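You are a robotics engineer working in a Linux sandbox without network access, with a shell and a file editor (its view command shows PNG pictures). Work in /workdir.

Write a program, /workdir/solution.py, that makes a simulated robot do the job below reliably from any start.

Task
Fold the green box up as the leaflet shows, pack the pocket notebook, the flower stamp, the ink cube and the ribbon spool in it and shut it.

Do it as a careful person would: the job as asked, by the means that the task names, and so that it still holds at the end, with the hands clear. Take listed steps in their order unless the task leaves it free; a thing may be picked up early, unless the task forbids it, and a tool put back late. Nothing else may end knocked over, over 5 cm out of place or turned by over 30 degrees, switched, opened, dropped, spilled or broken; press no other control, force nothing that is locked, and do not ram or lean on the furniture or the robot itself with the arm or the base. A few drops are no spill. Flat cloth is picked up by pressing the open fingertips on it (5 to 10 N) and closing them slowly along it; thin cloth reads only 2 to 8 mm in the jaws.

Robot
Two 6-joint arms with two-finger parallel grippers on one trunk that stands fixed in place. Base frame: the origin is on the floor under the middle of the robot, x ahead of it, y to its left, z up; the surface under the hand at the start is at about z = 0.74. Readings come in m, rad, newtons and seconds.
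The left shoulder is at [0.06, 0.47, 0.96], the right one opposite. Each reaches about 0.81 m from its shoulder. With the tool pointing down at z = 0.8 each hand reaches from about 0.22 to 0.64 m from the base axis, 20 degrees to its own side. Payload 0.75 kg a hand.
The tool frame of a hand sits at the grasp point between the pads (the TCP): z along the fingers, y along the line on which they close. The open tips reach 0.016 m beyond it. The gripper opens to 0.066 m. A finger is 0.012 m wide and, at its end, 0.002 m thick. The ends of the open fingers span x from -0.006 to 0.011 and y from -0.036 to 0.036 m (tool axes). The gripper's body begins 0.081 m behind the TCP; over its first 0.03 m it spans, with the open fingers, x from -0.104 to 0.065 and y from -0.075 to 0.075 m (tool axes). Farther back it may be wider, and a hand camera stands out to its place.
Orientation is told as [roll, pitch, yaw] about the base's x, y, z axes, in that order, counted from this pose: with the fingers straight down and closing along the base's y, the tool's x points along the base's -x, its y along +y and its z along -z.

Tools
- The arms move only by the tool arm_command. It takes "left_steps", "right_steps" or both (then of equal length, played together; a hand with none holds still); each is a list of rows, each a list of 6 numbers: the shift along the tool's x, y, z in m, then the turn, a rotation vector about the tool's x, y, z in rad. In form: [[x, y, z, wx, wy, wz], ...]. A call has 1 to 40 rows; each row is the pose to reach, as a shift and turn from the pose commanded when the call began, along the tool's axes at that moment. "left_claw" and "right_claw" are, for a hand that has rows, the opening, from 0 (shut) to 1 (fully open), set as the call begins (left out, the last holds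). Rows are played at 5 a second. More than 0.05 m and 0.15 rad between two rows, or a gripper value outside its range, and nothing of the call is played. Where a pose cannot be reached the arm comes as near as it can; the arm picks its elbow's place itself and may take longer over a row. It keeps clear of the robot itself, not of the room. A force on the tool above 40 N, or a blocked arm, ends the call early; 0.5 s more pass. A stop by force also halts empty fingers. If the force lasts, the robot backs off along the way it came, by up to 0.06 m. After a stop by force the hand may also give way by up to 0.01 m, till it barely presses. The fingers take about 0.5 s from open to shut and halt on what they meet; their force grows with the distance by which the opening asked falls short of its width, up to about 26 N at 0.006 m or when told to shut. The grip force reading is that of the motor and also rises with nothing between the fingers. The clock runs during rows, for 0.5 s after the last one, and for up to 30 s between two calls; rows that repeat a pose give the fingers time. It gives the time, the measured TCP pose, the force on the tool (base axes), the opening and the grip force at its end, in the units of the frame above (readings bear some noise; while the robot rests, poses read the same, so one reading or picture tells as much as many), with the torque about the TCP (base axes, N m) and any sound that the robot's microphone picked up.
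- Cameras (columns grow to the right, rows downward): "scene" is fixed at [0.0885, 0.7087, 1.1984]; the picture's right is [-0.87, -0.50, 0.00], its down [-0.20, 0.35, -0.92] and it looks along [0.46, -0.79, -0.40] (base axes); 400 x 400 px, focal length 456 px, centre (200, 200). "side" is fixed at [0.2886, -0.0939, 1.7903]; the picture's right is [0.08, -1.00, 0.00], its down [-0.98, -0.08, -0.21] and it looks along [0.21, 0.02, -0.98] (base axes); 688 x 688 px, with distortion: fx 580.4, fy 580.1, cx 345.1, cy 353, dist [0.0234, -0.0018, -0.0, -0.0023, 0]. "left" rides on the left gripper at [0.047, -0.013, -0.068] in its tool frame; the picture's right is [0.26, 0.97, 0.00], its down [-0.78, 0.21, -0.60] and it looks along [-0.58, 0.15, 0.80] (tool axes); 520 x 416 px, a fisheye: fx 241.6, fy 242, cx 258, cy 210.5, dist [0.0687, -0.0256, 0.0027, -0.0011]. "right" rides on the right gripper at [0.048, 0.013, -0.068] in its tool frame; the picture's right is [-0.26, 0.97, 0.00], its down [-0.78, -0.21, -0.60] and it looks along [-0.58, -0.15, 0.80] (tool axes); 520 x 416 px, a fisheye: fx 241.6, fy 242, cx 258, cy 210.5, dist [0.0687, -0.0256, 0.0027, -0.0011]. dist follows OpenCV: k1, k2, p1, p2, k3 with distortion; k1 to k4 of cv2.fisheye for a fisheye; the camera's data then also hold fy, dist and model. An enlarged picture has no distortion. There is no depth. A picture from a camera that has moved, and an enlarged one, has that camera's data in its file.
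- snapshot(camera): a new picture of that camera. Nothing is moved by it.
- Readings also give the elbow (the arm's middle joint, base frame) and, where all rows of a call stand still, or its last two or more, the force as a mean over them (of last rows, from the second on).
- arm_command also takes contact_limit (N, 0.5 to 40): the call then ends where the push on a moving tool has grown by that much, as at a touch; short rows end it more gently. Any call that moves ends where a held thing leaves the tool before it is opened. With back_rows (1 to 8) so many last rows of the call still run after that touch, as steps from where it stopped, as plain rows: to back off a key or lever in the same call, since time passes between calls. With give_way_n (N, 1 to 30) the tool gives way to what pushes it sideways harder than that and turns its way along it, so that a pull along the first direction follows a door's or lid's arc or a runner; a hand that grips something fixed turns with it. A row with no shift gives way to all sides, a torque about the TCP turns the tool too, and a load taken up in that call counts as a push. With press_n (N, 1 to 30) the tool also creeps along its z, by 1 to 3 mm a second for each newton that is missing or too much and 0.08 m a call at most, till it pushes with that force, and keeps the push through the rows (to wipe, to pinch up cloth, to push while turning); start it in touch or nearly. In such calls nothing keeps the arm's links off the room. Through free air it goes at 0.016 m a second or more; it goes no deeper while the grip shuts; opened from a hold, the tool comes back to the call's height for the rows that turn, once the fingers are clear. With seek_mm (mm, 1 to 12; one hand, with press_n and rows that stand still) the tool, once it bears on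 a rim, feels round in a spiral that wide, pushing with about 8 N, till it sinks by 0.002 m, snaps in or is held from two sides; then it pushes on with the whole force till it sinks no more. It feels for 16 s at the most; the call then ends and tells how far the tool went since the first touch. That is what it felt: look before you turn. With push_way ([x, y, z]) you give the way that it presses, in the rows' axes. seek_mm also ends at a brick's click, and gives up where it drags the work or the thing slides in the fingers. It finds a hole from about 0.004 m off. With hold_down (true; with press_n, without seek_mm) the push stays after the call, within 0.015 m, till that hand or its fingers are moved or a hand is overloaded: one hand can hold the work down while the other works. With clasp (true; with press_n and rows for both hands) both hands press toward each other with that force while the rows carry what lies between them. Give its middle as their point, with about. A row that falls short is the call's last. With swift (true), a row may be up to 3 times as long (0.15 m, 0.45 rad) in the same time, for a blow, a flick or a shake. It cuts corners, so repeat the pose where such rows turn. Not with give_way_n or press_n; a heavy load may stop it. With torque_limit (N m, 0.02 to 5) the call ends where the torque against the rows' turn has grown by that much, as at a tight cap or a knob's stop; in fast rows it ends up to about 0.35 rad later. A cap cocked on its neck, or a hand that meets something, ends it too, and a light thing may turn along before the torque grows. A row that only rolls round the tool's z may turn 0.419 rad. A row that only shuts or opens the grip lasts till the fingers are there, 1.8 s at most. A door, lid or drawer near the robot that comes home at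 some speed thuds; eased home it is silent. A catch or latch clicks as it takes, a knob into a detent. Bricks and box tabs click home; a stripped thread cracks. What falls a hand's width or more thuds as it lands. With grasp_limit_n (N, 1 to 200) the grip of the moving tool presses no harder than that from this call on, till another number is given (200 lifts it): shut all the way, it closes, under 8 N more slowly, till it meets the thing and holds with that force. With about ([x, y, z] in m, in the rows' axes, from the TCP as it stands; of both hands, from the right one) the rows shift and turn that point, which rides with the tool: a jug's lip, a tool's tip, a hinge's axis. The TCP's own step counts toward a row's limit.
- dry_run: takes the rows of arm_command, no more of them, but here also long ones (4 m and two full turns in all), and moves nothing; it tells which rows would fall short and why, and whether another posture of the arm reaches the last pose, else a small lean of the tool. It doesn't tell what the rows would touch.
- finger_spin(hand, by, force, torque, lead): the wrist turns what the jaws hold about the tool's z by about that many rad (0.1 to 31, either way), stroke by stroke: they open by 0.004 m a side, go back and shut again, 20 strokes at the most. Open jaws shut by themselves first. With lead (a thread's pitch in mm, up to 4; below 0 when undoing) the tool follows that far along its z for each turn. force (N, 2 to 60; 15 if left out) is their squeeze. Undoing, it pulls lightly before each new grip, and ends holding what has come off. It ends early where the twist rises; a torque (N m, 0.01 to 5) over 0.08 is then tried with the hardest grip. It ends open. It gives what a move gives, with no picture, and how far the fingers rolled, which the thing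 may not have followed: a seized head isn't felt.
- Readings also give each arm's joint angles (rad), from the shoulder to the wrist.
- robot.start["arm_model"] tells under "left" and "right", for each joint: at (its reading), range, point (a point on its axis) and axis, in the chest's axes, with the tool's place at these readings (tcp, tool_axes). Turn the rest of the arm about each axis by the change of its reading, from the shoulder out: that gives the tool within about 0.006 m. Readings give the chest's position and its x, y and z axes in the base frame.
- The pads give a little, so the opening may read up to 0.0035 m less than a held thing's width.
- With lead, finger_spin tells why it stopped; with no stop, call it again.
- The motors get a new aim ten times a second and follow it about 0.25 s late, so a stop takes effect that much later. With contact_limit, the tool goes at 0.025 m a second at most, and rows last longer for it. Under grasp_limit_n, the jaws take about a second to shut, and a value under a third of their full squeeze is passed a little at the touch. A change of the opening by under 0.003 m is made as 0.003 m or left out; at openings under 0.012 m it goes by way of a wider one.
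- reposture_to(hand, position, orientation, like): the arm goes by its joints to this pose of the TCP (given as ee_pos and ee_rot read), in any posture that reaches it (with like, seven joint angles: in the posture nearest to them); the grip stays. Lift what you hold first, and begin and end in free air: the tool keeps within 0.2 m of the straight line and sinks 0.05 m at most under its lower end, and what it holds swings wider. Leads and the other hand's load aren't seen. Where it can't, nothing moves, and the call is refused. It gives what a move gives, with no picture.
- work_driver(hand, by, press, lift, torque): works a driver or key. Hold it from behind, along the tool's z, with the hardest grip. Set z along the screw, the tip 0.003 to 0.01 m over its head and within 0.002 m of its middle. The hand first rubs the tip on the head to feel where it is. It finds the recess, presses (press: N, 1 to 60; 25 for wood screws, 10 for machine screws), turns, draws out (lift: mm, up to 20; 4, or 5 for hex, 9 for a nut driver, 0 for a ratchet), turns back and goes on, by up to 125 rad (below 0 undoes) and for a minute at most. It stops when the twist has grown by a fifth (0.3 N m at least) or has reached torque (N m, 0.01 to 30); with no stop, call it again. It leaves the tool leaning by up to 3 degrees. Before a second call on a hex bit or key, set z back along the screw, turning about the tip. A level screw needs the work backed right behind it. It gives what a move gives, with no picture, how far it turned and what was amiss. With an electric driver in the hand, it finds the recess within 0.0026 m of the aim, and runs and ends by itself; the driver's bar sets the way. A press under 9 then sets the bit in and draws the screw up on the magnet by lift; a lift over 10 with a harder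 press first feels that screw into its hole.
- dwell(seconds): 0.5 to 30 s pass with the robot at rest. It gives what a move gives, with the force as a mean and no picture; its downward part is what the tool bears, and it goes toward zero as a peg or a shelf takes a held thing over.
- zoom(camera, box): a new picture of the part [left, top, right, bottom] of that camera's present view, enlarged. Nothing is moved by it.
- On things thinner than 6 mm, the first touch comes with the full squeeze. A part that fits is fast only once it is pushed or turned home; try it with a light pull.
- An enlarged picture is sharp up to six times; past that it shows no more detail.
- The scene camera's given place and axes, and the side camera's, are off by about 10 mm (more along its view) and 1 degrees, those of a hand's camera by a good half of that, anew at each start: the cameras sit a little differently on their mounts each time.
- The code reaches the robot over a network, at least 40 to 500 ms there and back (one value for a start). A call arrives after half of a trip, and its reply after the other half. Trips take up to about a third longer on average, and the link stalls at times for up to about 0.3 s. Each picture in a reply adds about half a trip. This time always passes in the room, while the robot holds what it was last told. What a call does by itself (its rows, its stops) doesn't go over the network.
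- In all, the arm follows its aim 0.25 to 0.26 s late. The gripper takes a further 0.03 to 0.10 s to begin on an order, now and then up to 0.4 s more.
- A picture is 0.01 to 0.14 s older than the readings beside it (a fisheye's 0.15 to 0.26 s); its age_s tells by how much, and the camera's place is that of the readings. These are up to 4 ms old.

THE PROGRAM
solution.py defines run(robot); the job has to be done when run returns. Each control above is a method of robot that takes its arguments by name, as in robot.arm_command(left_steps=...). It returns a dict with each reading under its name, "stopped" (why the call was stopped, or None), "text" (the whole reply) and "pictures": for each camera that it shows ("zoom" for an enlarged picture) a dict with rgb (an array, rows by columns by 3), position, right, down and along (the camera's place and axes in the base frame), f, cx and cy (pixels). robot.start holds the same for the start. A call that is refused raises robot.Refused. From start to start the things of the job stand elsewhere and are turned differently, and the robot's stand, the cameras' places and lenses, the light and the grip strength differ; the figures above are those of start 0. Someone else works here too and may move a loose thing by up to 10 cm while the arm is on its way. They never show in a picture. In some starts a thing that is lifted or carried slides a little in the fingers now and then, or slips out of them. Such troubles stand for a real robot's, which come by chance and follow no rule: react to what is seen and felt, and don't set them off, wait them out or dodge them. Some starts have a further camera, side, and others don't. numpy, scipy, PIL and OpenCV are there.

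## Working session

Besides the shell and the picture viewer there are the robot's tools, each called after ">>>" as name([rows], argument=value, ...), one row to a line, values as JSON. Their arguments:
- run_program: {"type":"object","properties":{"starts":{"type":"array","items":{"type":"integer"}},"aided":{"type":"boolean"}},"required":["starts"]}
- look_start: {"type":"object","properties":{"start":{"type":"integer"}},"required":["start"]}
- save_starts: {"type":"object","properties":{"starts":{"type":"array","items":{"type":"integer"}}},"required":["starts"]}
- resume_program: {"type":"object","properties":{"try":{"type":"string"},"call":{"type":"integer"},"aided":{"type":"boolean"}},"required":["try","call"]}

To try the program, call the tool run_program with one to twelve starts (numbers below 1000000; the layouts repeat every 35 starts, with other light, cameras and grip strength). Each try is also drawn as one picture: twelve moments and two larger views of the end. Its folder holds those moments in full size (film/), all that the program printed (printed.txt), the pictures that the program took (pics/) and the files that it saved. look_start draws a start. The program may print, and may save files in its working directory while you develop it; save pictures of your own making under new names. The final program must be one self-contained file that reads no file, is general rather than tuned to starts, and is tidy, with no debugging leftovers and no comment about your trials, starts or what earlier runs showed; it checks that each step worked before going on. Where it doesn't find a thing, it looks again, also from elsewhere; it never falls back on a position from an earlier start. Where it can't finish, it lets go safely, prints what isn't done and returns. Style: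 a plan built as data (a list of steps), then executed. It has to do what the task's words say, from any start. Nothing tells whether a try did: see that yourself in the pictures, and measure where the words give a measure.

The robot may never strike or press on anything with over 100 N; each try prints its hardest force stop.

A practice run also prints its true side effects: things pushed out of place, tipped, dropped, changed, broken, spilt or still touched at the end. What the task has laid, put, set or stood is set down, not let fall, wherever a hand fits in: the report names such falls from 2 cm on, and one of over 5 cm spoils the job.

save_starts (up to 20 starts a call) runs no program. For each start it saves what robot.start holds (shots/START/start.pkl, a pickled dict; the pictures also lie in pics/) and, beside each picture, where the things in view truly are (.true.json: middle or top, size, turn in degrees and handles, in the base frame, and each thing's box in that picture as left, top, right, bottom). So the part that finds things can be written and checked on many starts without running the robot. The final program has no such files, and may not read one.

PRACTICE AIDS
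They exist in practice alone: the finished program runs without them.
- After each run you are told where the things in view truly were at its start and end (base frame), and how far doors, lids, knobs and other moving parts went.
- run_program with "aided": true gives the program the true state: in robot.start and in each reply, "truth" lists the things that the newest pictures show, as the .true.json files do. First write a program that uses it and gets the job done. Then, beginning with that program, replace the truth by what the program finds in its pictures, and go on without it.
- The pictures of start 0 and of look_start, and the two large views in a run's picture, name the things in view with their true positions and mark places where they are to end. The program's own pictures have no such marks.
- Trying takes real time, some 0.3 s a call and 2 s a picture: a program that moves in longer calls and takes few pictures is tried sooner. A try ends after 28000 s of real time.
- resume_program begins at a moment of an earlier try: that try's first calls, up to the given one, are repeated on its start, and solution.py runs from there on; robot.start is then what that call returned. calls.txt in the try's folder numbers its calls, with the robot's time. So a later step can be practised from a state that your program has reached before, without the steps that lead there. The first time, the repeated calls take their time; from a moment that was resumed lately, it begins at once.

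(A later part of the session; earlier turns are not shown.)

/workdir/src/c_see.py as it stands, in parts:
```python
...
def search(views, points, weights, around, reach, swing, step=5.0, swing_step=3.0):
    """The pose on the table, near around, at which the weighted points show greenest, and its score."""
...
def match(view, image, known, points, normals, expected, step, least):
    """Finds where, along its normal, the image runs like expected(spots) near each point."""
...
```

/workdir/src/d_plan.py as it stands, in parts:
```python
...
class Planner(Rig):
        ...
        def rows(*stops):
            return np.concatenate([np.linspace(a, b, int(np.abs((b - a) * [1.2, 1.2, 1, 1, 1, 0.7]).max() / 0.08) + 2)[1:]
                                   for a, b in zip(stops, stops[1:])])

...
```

```bash
cd /workdir; grep -A6 "^#5" runs/106_start1/log.txt | cut -c1-150; grep -A8 "^#12" runs/106_start14/log.txt | cut -c1-150
```

```text
#5 fold the right side [262 p71 500s real 633 cpu 83]
  way 262 r 0.86 al=40,le=10,sp=135
  way 264 l 0.96 sp=(-40, 55),le=10,sp=180,be=30
  look 299 (405,-88,3.3) err(156.2,-75.6,-129.9) rs=94/107 rfe=-42/-1 lfe=-38/-34 rbe=-42/-1
While trying to fold the right side: the box does not look as it should.
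  look 315 (405,-88,3.3) err(151.7,-100.3,-131.9) rs=94/95 rfe=-42/-1 lfe=-38/-34 rbe=-42/-1
While trying to fold the right side: the box does not look as it should.
#12 lock the inner wall [503 p116 1074s real 1195 cpu 147]
  way 503 l 0.88 le=15,fl=1
  way 505 r 0.88 sp=(-36, 45),le=30,sp=270,be=0
  TEXT 526 stopped in row 2 (left hand): the held thing left the tool
  TEXT 529 stopped in row 3 (left hand): the held thing left the tool
  way 537 r 0.95 al=-45,le=65,sw=0,fl=0
  TEXT 546 heard: click, click
  TEXT 550 stopped in row 8 (right hand): the force on the tool passed its limit at 40 N (the readings are from after the stop)
While trying to lock the inner wall: the arm stopped in row 8 (right hand): the force on the tool passed its limit at 40 N.
```

```bash
cd /workdir; t(){ awk -v a=$2 -v b=$3 '$1>=a && $1<=b' runs/106_start$1/trace.txt | sed -e 's/<[a-z_]*:[0-9]*//' | cut -c1-135; }; t 1 276 293;  t 14 540 556; for s in 2 3 5 8 10 17 23 28 32; do grep -A12 "^#12" runs/106_start$s/log.txt | grep -E "TEXT" | grep -v "left the tool" | awk -v s=$s '{printf "%s:%s %s%s ", s,$2,$3,$4=="in"?" r"$6:" "$4$5}'; echo; done
```

```text
276 530s sweep:197 | l [-40 57 2] m[0 2 -1] F[0 1 17] w0 g20 | r* [142 -40 0] m[-2 0 1] F[-13 -8 9] w0 g20
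277 531s settle:359 | l [-40 57 2] m[0 2 -1] F[0 1 17] w0 g20 | r* [143 -40 -1] m[-2 0 0] F[-3 -3 13] w0 g20
278 533s sweep:203 | l [-41 57 2] m[-1 2 -1] F[-1 2 18] w0 g21 | r* [94 -40 29] m[-5 0 -7] F[15 8 -6] w0 g20
279 534s sweep:203 | l [-41 57 2] m[-1 2 -1] F[-1 0 17] w0 g20 | r* [79 -42 29] m[0 -2 -8] F[14 7 -4] w0 g21
280 536s sweep:203 | l [-41 56 2] m[-1 1 -1] F[0 0 18] w0 g21 | r* [68 -43 25] m[5 -3 -4] F[12 7 0] w0 g21
281 537s sweep:203 | l [-41 56 2] m[-1 1 -1] F[-1 1 17] w0 g20 | r* [66 -43 20] m[12 -3 3] F[10 4 9] w0 g20
282 538s settle:359 | l [-41 56 2] m[-1 1 -1] F[-1 1 18] w0 g20 | r* [66 -43 18] m[13 -3 1] F[-2 -4 12] w0 g20
283 539s settle:359 | l [-41 56 2] m[-1 1 -1] F[1 1 17] w0 g21 | r* [67 -43 17] m[13 -3 0] F[0 -4 14] w0 g20
284 540s settle:359 | l [-41 56 2] m[-1 1 -1] F[1 1 18] w0 g21 | r* [66 -43 17] m[13 -3 -1] F[-1 -4 14] w0 g20
285 541s settle:359 | l [-41 56 2] m[-1 1 -1] F[-1 0 17] w0 g20 | r* [66 -43 17] m[13 -3 -1] F[-1 -5 14] w0 g21
286 552s sweep:207 | l [-41 56 2] m[-1 1 -1] F[0 0 17] w0 g20 | r [66 -43 16] m[12 -3 -1] F[0 -4 16] w0 g20
287 555s sweep:208 | l [-42 56 3] m[-2 1 0] F[-1 2 22] w0 g20 | r* [67 -46 25] m[-4 -6 -8] F[-12 -8 0] w0 g21
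288 556s let_up:35 | l [-42 56 3] m[-2 1 0] F[-1 2 20] w0 g20 | r* [68 -46 26] m[-3 -6 -8] F[-10 -8 1] w0 g21
289 557s let_up:36 | l [-44 54 9] m[-4 -1 7] F[-4 6 28] w0 g20 | r* [61 -51 54] m[-10 -11 -39] F[18 12 -26] w0 g21
290 558s let_up:35 | l* [-43 53 10] m[-3 -2 8] F[-4 3 14] w0 g20 | r [62 -52 56] m[-9 -12 -38] F[20 13 -24] w0 g21
291 560s let_up:36 | l* [-41 55 77] m[-1 0 -1] F[1 -2 -6] w0 g20 | r [70 -44 94] m[-1 -4 0] F[1 2 -4] w0 g21
292 565s travel:144 | l* [3 104 169] m[-2 0 -3] F[7 -10 -2] w66 g0 | r [71 -43 96] m[0 -3 2] F[3 2 -4] w0 g21
293 566s visit:72 | l [3 104 169] m[-2 0 -3] F[7 -10 -3] w66 g0 | r [71 -43 96] m[0 -3 2] F[2 1 -3] w0 g21
540 1163s anchor:262 | l [-39 -78 15] m[2 0 -5] F[2 -1 4] w9 g9 | r [45 -81 109] m[0 0 0] F[-5 -5 -3] w0 g26
541 1165s lock_front:351 | l [-39 -78 15] m[2 0 -5] F[2 -2 4] w9 g9 | r* [44 -80 61] m[-1 1 0] F[5 8 6] w0 g26
542 1167s lock_front:353 | l [-39 -79 15] m[1 0 -5] F[2 -1 3] w9 g9 | r* [45 -81 52] m[0 1 2] F[6 9 10] w0 g25
543 1168s lock_front:355 | l [-39 -79 15] m[1 0 -5] F[2 -1 4] w9 g8 | r* [44 -81 51] m[-1 0 2] F[1 1 12] w0 g26
544 1170s lock_front:355 | l [-39 -79 15] m[1 0 -5] F[1 0 3] w9 g9 | r* [44 -81 51] m[-1 1 2] F[1 0 21] w0 g26
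545 1172s lock_front:355 | l [-39 -79 15] m[1 0 -5] F[0 -2 1] w9 g10 | r* [44 -81 50] m[-1 1 1] F[5 7 31] w0 g26
546 1174s lock_front:355 | l [-39 -79 15] m[1 0 -6] F[-2 3 1] w9 g7 | r* [44 -79 48] m[-1 2 -1] F[6 9 38] w0 g26
547 1178s lock_front:358 | l [-39 -79 14] m[1 0 -6] F[-3 2 4] w9 g6 | r [44 -79 48] m[-1 2 -2] F[5 7 37] w0 g27
548 1179s lock_front:359 | l* [-39 -79 14] m[1 -1 -6] F[-2 1 5] w8 g32 | r [44 -80 48] m[-1 1 -2] F[5 6 37] w0 g27
549 1181s lock_front:360 | l [-39 -80 15] m[1 -1 -6] F[4 -2 7] w8 g33 | r* [44 -81 49] m[-1 0 -1] F[3 4 4] w0 g27
550 1183s lock_front:361 | l [-26 -63 16] m[15 16 -5] F[3 -1 1] w8 g33 | r* [58 -59 51] m[13 3 -58] F[3 1 0] w0 g27
551 1185s let_go:162 | l* [-26 -62 15] m[0 0 -1] F[-2 2 -1] w15 g0 | r [58 -59 51] m[0 0 0] F[2 0 2] w0 g27
552 1187s let_go:162 | l* [-36 -64 55] m[2 -1 -4] F[0 1 -6] w22 g0 | r [58 -59 51] m[0 0 0] F[1 1 1] w0 g27
553 1188s anchor:262 | l [-37 -64 56] m[1 -1 -3] F[-2 1 -3] w22 g0 | r [58 -59 51] m[0 0 0] F[1 1 1] w0 g27
554 1189s let_go:162 | l [-37 -63 57] m[1 -1 -2] F[7 -5 -2] w22 g0 | r* [58 -59 51] m[0 0 0] F[1 1 0] w0 g28
555 1191s let_go:162 | l [-37 -63 58] m[1 -1 -1] F[6 -4 -2] w22 g0 | r* [58 -18 65] m[2 0 -7] F[-8 -9 -8] w0 g26
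556 1192s anchor:262 | l [-37 -63 58] m[1 -1 -1] F[4 -4 -2] w22 g0 | r [58 -18 65] m[2 1 -7] F[-7 -7 -6] w0 g27
2:606 heard: click,click 2:610 stopped r8 
3:548 heard: click,click 3:551 stopped r8 3:558 stopped r5 
5:549 heard: click,click 5:553 stopped r8 
8:699 heard: click,click 8:704 stopped r9 8:711 stopped r5 8:718 stopped r5 
10:549 heard: click,click 
17:571 heard: click,click 17:587 stopped r8 
23:585 heard: click,click 23:588 stopped r8 23:597 heard: thud 
28:557 heard: click,click 28:564 stopped r4 
32:634 left handout 32:635 left handout 32:636 left handout 32:637 left handout 32:638 left handout 32:639 left handout 32:640 left handout 
```

```bash
cd /workdir; cat > dev/sw.py <<'E'
import sys,glob,re
for d in sorted(glob.glob(f'/workdir/runs/{int(sys.argv[1]):03d}_start*'),key=lambda d:int(d.split('start')[1])):
    T={int(l.split()[0]):l for l in open(d+'/trace.txt')}; step=None; o=[]
    for l in open(d+'/log.txt'):
        if l.startswith('#'): step=int(l.split()[0][1:])
        m=re.match(r'  way (\d+) (\w) \S+ al=(\S+),le=(\d+),sp=(\d+)$',l.strip('\n'))
        if m and step in eval(sys.argv[2]):
            n=int(m[1]); rows=[]
            for k in range(n+1,n+45):
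                if k in T and 'lay_over' in T[k] and 'sweep' in T[k]:
                    r=re.search(m[2]+r'\*? \[(\S+) (\S+) (\S+)\] m\[(\S+) (\S+) (\S+)\] F\[(\S+) (\S+) (\S+)\]',T[k]); rows.append((('*' in T[k]),r))
                if k in T and 'let_up' in T[k]: break
            hold=[r for s,r in rows if not s]
            if hold and hold[0]: r=hold[0]; o.append(f'#{step}{m[2]} {m[4]}/{m[5]} ({r[1]},{r[3]}) m{r[4]},{r[5]} F{r[9]}')
    print(d.split('start')[1],' | '.join(o))
E
python3 dev/sw.py 106 "(3,5)"; python3 dev/sw.py 106 "(16,18)" | cut -c1-150
```

```text
1 #3l 10/270 (-57,15) m-3,-7 F4 | #5r 10/135 (66,16) m12,-3 F16
2 #3l 10/225 (-65,15) m-11,-3 F14 | #3l 0/225 (-60,11) m-9,1 F19 | #5r 10/90 (57,13) m3,-9 F13
3 #3l 10/270 (-59,12) m-6,-8 F13 | #5r 10/45 (66,13) m12,-7 F10
5 #3l 20/270 (-55,14) m-2,-5 F10 | #5r 10/45 (66,12) m13,-9 F11
8 #3l 20/90 (-57,16) m-3,-3 F3 | #5r 10/45 (72,15) m18,-8 F11 | #5r 0/90 (64,11) m13,-1 F18
10 #3l 0/225 (-63,15) m-10,-2 F20 | #5r 10/90 (55,15) m2,-5 F7
14 #3l 10/315 (-63,11) m-9,-5 F14 | #5l 0/270 (57,16) m4,1 F3
17 #3l 10/225 (-67,16) m-13,-1 F15 | #3l 0/225 (-62,10) m-11,1 F16 | #5l 0/270 (55,16) m2,2 F4
23 #3l 10/225 (-65,15) m-11,-3 F19 | #5r 10/90 (55,16) m2,-2 F4
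28 #3l 10/270 (-58,13) m-4,-7 F11 | #5r 10/135 (65,16) m11,-4 F18
32 #3l 0/225 (-53,16) m0,0 F3 | #5r 0/0 (62,11) m9,-3 F13
34 #3l 10/225 (-67,16) m-14,-1 F14
1 
2 #16r 0/135 (-62,15) m-5,3 F1 | #16r 0/90 (-62,12) m-7,2 F1 | #18r 0/45 (60,13) m3,-2 F4
3 #16l 0/225 (-57,12) m-1,-1 F5 | #18l 0/0 (63,16) m6,4 F0 | #18l 0/270 (59,10) m4,4 F3
5 #16l 0/225 (-57,13) m0,-1 F4 | #18l 0/225 (60,13) m4,3 F6 | #18l 0/270 (60,11) m4,2 F2
8 #16l 0/315 (-60,13) m-3,-2 F5 | #18l 0/225 (60,13) m3,2 F2
10 #16r 0/45 (-63,15) m-7,5 F1 | #18r 0/135 (59,14) m2,0 F-1
14 
17 #16r 0/45 (-61,15) m-4,5 F-1 | #18r 0/45 (59,13) m2,-1 F4
23 
28 #16l 0/225 (-58,12) m-2,1 F5 | #18l 0/0 (61,13) m4,4 F0
32 #16l 0/225 (-60,11) m-3,0 F4 | #18l 0/225 (60,15) m4,2 F2 | #18l 0/270 (59,10) m4,4 F3 | #18l 0/225 (72,29) m2,0 F0
34 
```

```bash
cd /workdir; ls runs/106_start1/pics | grep png | awk -F_ '$1>=290 && $1<=300' | tr '\n' ' '; ls runs/106_start34/pics | grep png | awk -F_ '$1>=240 && $1<=248' | tr '\n' ' '; ls runs/106_start14/pics | grep png | awk -F_ '$1>=556 && $1<=570' | tr '\n' ' '; python3 - <<'E'
import cv2,glob,numpy as np
def g(s,a,b,cam):
    f=[f for f in sorted(glob.glob(f'/workdir/runs/106_start{s}/pics/*_{cam}.png')) if a<=int(f.split('/')[-1].split('_')[0])<=b][0]; return cv2.imread(f)
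ims=[g(1,293,300,'right'),g(34,240,248,'left'),g(23,590,612,'right')]
ims=[cv2.resize(np.clip(i[40:260,170:420]*1.8,0,255).astype(np.uint8),None,fx=2,fy=2,interpolation=cv2.INTER_CUBIC) for i in ims]
cv2.imwrite('/workdir/dev/m.png',np.hstack(ims))
E
```

```text
296_left.png 297_right.png 298_zoom.png 299_zoom.png 240_right.png 241_zoom.png 242_zoom.png 556_zoom.png 557_zoom.png Traceback (most recent call last):
  File "<stdin>", line 4, in <module>
  File "<stdin>", line 3, in g
IndexError: list index out of range
```

View /workdir/dev/m.png

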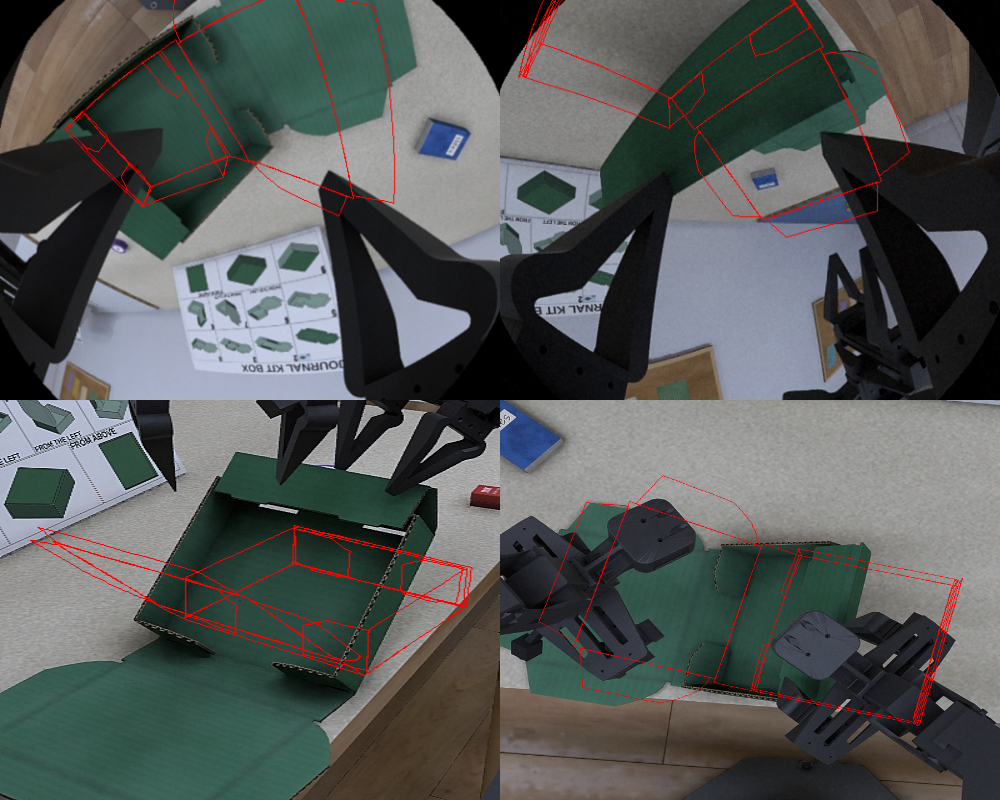

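```bash
cd /workdir; python3 - <<'E'
import cv2,glob,numpy as np
def g(s,a,cam):
    f=min((int(f.split('/')[-1].split('_')[0]),f) for f in glob.glob(f'/workdir/runs/106_start{s}/pics/*_{cam}.png') if int(f.split('/')[-1].split('_')[0])>=a); print(f); return cv2.imread(f[1])
ims=[g(1,293,'right'),g(1,310,'right'),g(34,236,'left')]
ims=[cv2.resize(np.clip(i[40:260,130:380]*1.8,0,255).astype(np.uint8),None,fx=1.7,fy=1.7,interpolation=cv2.INTER_CUBIC) for i in ims]
cv2.imwrite('/workdir/dev/m.png',np.hstack(ims))
E
```

```text
(297, '/workdir/runs/106_start1/pics/297_right.png')
(336, '/workdir/runs/106_start1/pics/336_right.png')
(280, '/workdir/runs/106_start34/pics/280_left.png')
```

View /workdir/dev/m.png

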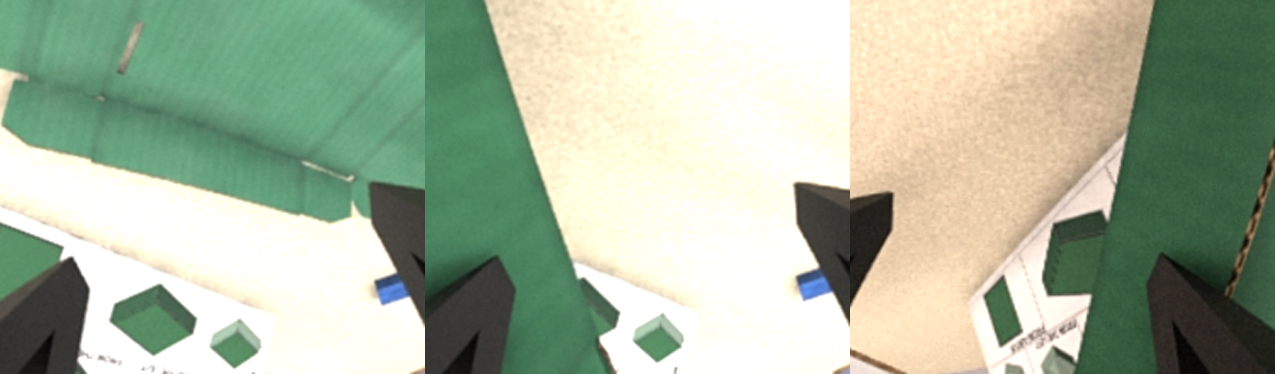

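```bash
cd /workdir; cat > dev/lk.py <<'E'
import sys,glob,re
for d in sorted(glob.glob(f'/workdir/runs/{int(sys.argv[1]):03d}_start*'),key=lambda d:int(d.split('start')[1])):
    log=open(d+'/log.txt').read(); clicks={int(m[1]):m[2].count('click') for m in re.finditer(r'TEXT (\d+) (.*heard.*)',log)}
    stops={int(m[1]) for m in re.finditer(r'TEXT (\d+) .*passed its limit',log)}; o=[]; prev=0
    for l in open(d+'/trace.txt'):
        n=int(l.split()[0])
        if l.split()[2].startswith('lock_front'):
            r=[x for x in re.finditer(r'([lr])(\*?) \[(\S+) (\S+) (\S+)\] m\[(\S+) (\S+) (\S+)\] F\[(\S+) (\S+) (\S+)\] w(\d+)',l) if x[12]=='0']
            if n>prev+12 and o: o.append('\n   ')
            prev=n
            if r and int(r[0][5])<58 or n in stops: r=r[0]; o.append(f'{r[4][1:]},{r[5]}:{r[11]}'+'*'*clicks.get(n,0)+'!'*(n in stops))
    print(d.split('start')[1],' '.join(o))
E
python3 dev/lk.py 106; for s in 2 3 5 8 10 17 28 32; do grep -A22 "^#12" runs/106_start$s/log.txt | grep -E "look" | head -1 | cut -c1-110; done
```

```text
1 
2 81,52:9 81,52:12 81,52:20 81,51:30 80,49:37** 80,49:37 80,49:37 80,49:2 59,51:3!
3 81,51:10 82,51:11 81,51:22 81,50:29 81,49:36 81,48:37** 81,48:38 81,48:1 59,51:0!
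5 80,51:10 80,51:12 80,51:21 80,51:32 79,49:36** 79,48:37 79,48:37 79,48:1 59,50:2! 
    81,49:8 82,49:10 81,49:18 81,49:24 81,49:24 82,49:24 81,49:28 82,49:28 82,49:28
8 80,51:8 80,51:11 80,51:18 79,49:28** 79,48:32 79,48:34 79,48:34 79,48:2 60,52:-1!
10 80,52:9 79,51:10 79,51:22 79,50:31 79,49:38** 79,49:39 79,49:38 78,50:0
14 81,52:10 81,51:12 81,51:21 81,50:31 79,48:38** 79,48:37 80,48:37 81,49:4 59,51:0!
17 80,51:8 80,51:12 80,51:20 80,50:30 80,49:35 80,49:36 80,49:36 80,50:2 58,52:-1!
23 80,52:8 80,52:10 81,52:22 80,51:31 80,50:36 80,48:37** 80,48:36 81,49:4 60,50:0!
28 80,51:9 81,51:12 81,51:19 80,50:30 80,49:1**!
32 79,54:4 80,54:5 80,54:4 80,53:4 80,53:4 80,53:4 80,53:3 80,53:3 80,53:3 
    81,52:9 81,52:12 81,52:20 81,51:27 81,51:26 81,51:28 81,50:28 81,50:28 81,50:27 
    80,52:9 81,52:12 81,51:18 80,50:27 80,49:37** 80,49:36 80,49:37 80,49:3 58,54:1!
34 
  look 628 (523,14,-169.1) err(-0.6,0.1,-0.0) fw=90/89 wt=81/86 iw=104/93
  look 576 (402,-0,-25.1) err(0.1,0.7,-0.0) lbe=52/85 fw=89/89 wt=74/86 iw=98/93
  look 572 (355,-29,1.3) err(-0.1,0.6,-0.2) fw=90/89 wt=80/85 iw=40/94
  look 736 (377,24,-35.5) err(0.6,0.8,0.0) fw=89/90 wt=86/80 iw=94/99
  look 565 (404,89,-176.8) err(-0.4,0.2,-0.0) fw=90/90 wt=84/78 iw=102/100
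  look 605 (503,2,-157.6) err(-0.4,0.7,-0.1) fw=90/89 wt=82/90 iw=102/89
  look 582 (439,4,-17.9) err(0.5,0.8,-0.0) fw=89/89 wt=111/84 iw=72/95
  look 656 (356,-90,-2.2) err(0.2,-0.5,0.1) rfe=67/86 lfe=90/86 fw=58/52 wt=4/33 iw=99/73
```

```bash
cd /workdir; wc -l src/*; cat dev/build.sh; cat solution.py; ls dev; cat dev/h.py
```

```text
   364 src/a_core.py
    95 src/b_box.py
   473 src/c_see.py
   155 src/d_plan.py
   224 src/e_watch.py
   363 src/f_fold.py
   183 src/g_lid.py
   258 src/h_pack.py
   197 src/i_run.py
  2312 total
#!/bin/bash
cat /workdir/src/[a-z]_*.py > ${1:-/workdir/solution.py}
import sys; sys.path.insert(0,'/workdir/dev'); from h import *
run=trial(whole(0),None,True)
__pycache__
build.sh
cal0.pkl
cal1.py
cal2.py
cal3.py
cal4.py
col.py
ctr
ed.py
exp.py
exp2.py
fing.py
geo.py
h.py
head.py
idn.py
lib.py
lk.py
looks.py
m.png
m2.png
maps.py
mont.py
rect.py
reh.py
show.py
sum.py
sw.py
t1.py
t2.py
t3.py
t4.py
t5.py
t6.py
tab.py
tab2.py
v.py
vis.py
import pickle,sys,os,traceback,time,glob,json
for _f in sorted(glob.glob('/workdir/src/[a-z]_*.py')): exec(compile(open(_f).read(),os.path.basename(_f),'exec'))
np.set_printoptions(precision=1,suppress=True,linewidth=200)
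def short(n): return n if n=='lid' else ''.join(w[0] for w in n.split())
def fmt(x):
    if isinstance(x,Choice): return f'{x.hand.name[0]} {x.score:.2f} '+','.join(f'{k[:2]}={v}' for k,v in x.options.items())
    if isinstance(x,float): return f'{x:.1f}'
    return str(x)
def pl(T): return f'({T[0,3]:.0f},{T[1,3]:.0f},{heading(T):.1f})'
def truth_box(truth,box):
    ang={k.replace('green box ',''):t['now'] for k,t in truth.items() if 'now' in t}; b=truth.get('green box',{}); A=[];W=[]
    tb=box.folded(ang); tb.place=np.eye(4)
    if b: A.append([0,0,0.]); W.append(b['centre'])
    for n in ang:
        p=PANELS[n].parent
        while p in ang: p=PANELS[p].parent
        if p=='base' and 'ear' not in n and 'wing' not in n: A.append(tb.crease(n)[:3,3]); W.append(truth['green box '+n]['pivot'])
    place=None
    if len(A)>2:
        A=np.array(A)[:,:2]; W=np.array(W)[:,:2]*1e3; a=A-A.mean(0); w=W-W.mean(0); yaw=np.arctan2((a[:,0]*w[:,1]-a[:,1]*w[:,0]).sum(),(a*w).sum())
        place=pose(np.r_[W.mean(0)-about(2,yaw)[:2,:2]@A.mean(0),741.4],about(2,yaw))
    return ang,place
def find_state(robot,resume):
    """resume: (run,call) or a list of such; the one whose readings match robot.start"""
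    best=[]
    for run,call in ([resume] if isinstance(resume,tuple) else resume):
        for f in glob.glob(f'/workdir/runs/{run:03d}_start*/state_{call}.pkl'):
            S=pickle.load(open(f,'rb')); best.append((sum(np.abs(h.reading-tool_reading(robot.start,h.name)).sum() for h in S['hands']),f))
    return min(best)[1]
class Dev(Worker):
    n=0; gauge=np.eye(4); cap=3300
    def __init__(s,robot,resume=None):
        s.t0=time.time()
        if resume:
            f=find_state(robot,resume); print('resumed',f)
            vars(s).update(pickle.load(open(f,'rb'))); s.robot=robot; s.t0=time.time()
            for k in('aims','last_sense'): vars(s).setdefault(k,{})
            s.cameras=pickle.load(open(os.path.dirname(f)+'/cams.pkl','rb')); pickle.dump(s.cameras,open('cams.pkl','wb'))
            return
        super().__init__(robot); s.n=0; s.truth={}; s.fresh={}; s.clock=0; s.pics=0
        pickle.dump(s.cameras,open('cams.pkl','wb'))
    def keep(s):
        pickle.dump({k:v for k,v in vars(s).items() if k not in('robot','cameras')},open(f'state_{s.n}.pkl','wb'))
    def call(s,control,**k):
        if s.clock>s.cap: raise RuntimeError('time cap')
        s.n+=1; r=super().call(control,**k); s.clock=r.get('clock',s.clock)
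        if control in('zoom','snapshot'): s.pics+=1
        else: s.fresh={}
        for t in (r.get('truth') or []): s.truth[t['name']]=t; s.fresh[t['name']]=t
        if control not in('zoom','snapshot') and s.box is not None:
            fr=sys._getframe(1); st=[]
            while fr and len(st)<2:
                if fr.f_code.co_name not in('send','play','move','move_both','stay','wait','ease','call') and not fr.f_code.co_filename.endswith('h.py') or fr.f_code.co_filename=='e_watch.py': st.append(f'{fr.f_code.co_name}:{fr.f_lineno}')
                fr=fr.f_back
            B=inverse(s.box.place); o=f'{s.n} {s.clock:.0f}s {"<".join(st)}'
            for h in s.hands:
                T=B@h.at(); G=B@h.at(h.goal)
                if T[2,3]<200: o+=f' | {h.name[0]}{"*" if h.name+"_steps" in k else ""} {np.round(T[:3,3])} m{np.round(T[:3,3]-G[:3,3])} F{np.round(B[:3,:3]@h.force)} w{h.width:.0f} g{h.squeeze:.0f}'
            open('trace.txt','a').write(re.sub(r' +',' ',o.replace('. ',' ').replace('.]',']').replace('-0 ','0 ').replace('-0]','0]')).replace('[ ','[')+'\n')
        STD=('clock','chest','stops so far')+tuple(h+k for h in ('left','right') for k in ('_ee_','_force','_wrist','_width','_gripper','_joint','_elbow',' joints allow'))
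        ex=[l for l in r['text'].split('\n') if not l.startswith(STD) and 'mean force' not in l]
        if ex and control not in('zoom','snapshot'): print('  TEXT',s.n,' '.join(ex).replace('; the commanded pose is now the measured one','')[:150])
        return r
    def choose(s,c):
        print('  way',s.n,fmt(c[0])); return super().choose(c)
    def stamp(s): return f'[{s.n} p{s.pics} {s.clock:.0f}s real {time.time()-s.t0:.0f} cpu {time.process_time():.0f}]'
    def report(s,tag,names=()):
        ang,place=truth_box(s.fresh,s.box); e=''
        if place is not None and tag=='survey': s.gauge=s.box.place@inverse(place)
        if place is not None: d=apart(s.gauge@place,s.box.place); e=f'err({d[0]:.1f},{d[1]:.1f},{np.degrees(d[5]):.1f})'
        print(' ',tag,s.n,pl(s.box.place),e,' '.join(f'{short(k)}={v:.0f}'+(f'/{ang[k]:.0f}' if k in ang else '') for k,v in s.box.angle.items() if k in names or abs(v-ang.get(k,v))>2.5))
    def read_box(s,views,names,*a):
        small=[{k:(v if k!='rgb' else (v*1.).astype(np.float16)) for k,v in vars(w).items() if k in('place','model','dist','focal','centre','rgb')} for w in views]
        pickle.dump((small,s.box.place,s.box.angle,list(names),a,truth_box(s.fresh,s.box)),open(f'look_{s.n}.pkl','wb'))
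        try: super().read_box(views,names,*a)
        finally: s.report('look',names)
    def note_things(s,views,names,*a):
        m=super().note_things(views,names,*a); o=[]
        for n in names:
            if n in m: o.append(short(n)+' missing'); continue
            t=s.fresh.get(n) or s.truth.get(n); T=inverse(s.gauge)@s.things[n]
            o.append(short(n)+pl(T)+(f' err({T[0,3]-1e3*t["centre"][0]:.1f},{T[1,3]-1e3*t["centre"][1]:.1f},{wrap(heading(T)-t["yaw"],THINGS[n].period):.0f})' if t else ''))
        if len(views)==1: print('  things',s.n,' '.join(o))
        return m
    def where(s,hand,T=None,tag=''):
        T=s.box.place if T is None else T; print(f'  {tag} {hand.name[0]} tip',(inverse(T)@hand.at())[:3,3],'miss',s.miss(hand),'F',hand.force,f'w {hand.width:.1f} g {hand.squeeze}')
    probe=None
    def play(s,postures,*a,**k):
        try: super().play(postures,*a,**k)
        finally:
            if s.probe: s.peek(postures)
    def peek(s,hands):
        s.picture('side' if 'side' in s.corrections else 'scene',np.concatenate([carry(s.box.panel(n),OUTLINE[n]) for n in s.probe])); s.pics-=1
        ang,place=truth_box(s.fresh,s.box); C=s.box.crease(s.probe[0]); o=f'   {s.n} '+(pl(s.gauge@place) if place is not None else '')+' '+' '.join(f'{short(k)}={ang[k]:.0f}' for k in s.probe if k in ang)
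        for h in hands:
            T=inverse(C)@h.at(); G=inverse(C)@h.at(h.goal); o+=f' {h.name[0]} {np.round(T[:3,3])} miss{np.round(T[:3,3]-G[:3,3])} F{np.round(C[:3,:3].T@h.force)} w{h.width:.0f} g{h.squeeze:.0f}'
        print(o.replace('. ',' ').replace('.]',']').replace('  ',' '))
    def survey(s):
        super().survey(); s.fresh=s.truth; s.report('survey'); print('  table',s.table.min(0),'leaflet',pl(s.leaflet.frame),list(s.corrections),{short(k):pl(v) for k,v in s.things.items()})
    def perform(s,step):
        s.step=PLAN.index(step); s.keep(); print(f'#{s.step}',step.title,s.stamp(),flush=True); return super().perform(step)
    def slide(s,goal): print('  slide',pl(goal)); super().slide(goal)
    def put_aside(s,name): print('  aside',name); super().put_aside(name)
def whole(first=None,last=None):
    def go(b):
        for st in PLAN[getattr(b,'step',0) if first is None else first:last]:
            if not b.perform(st): print('GAVE UP',st.title); break
        b.step+=1; b.let_go()
    return go
def trial(fn,resume=None,quiet=False):
    def run(robot):
        out=sys.stdout
        if quiet: sys.stdout=open('log.txt','w',buffering=1)
        b=Dev(robot,resume)
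        try: fn(b)
        except Exception: traceback.print_exc(limit=-4,file=sys.stdout)
        b.keep(); print('end',b.stamp()); sys.stdout=out
    return run
```

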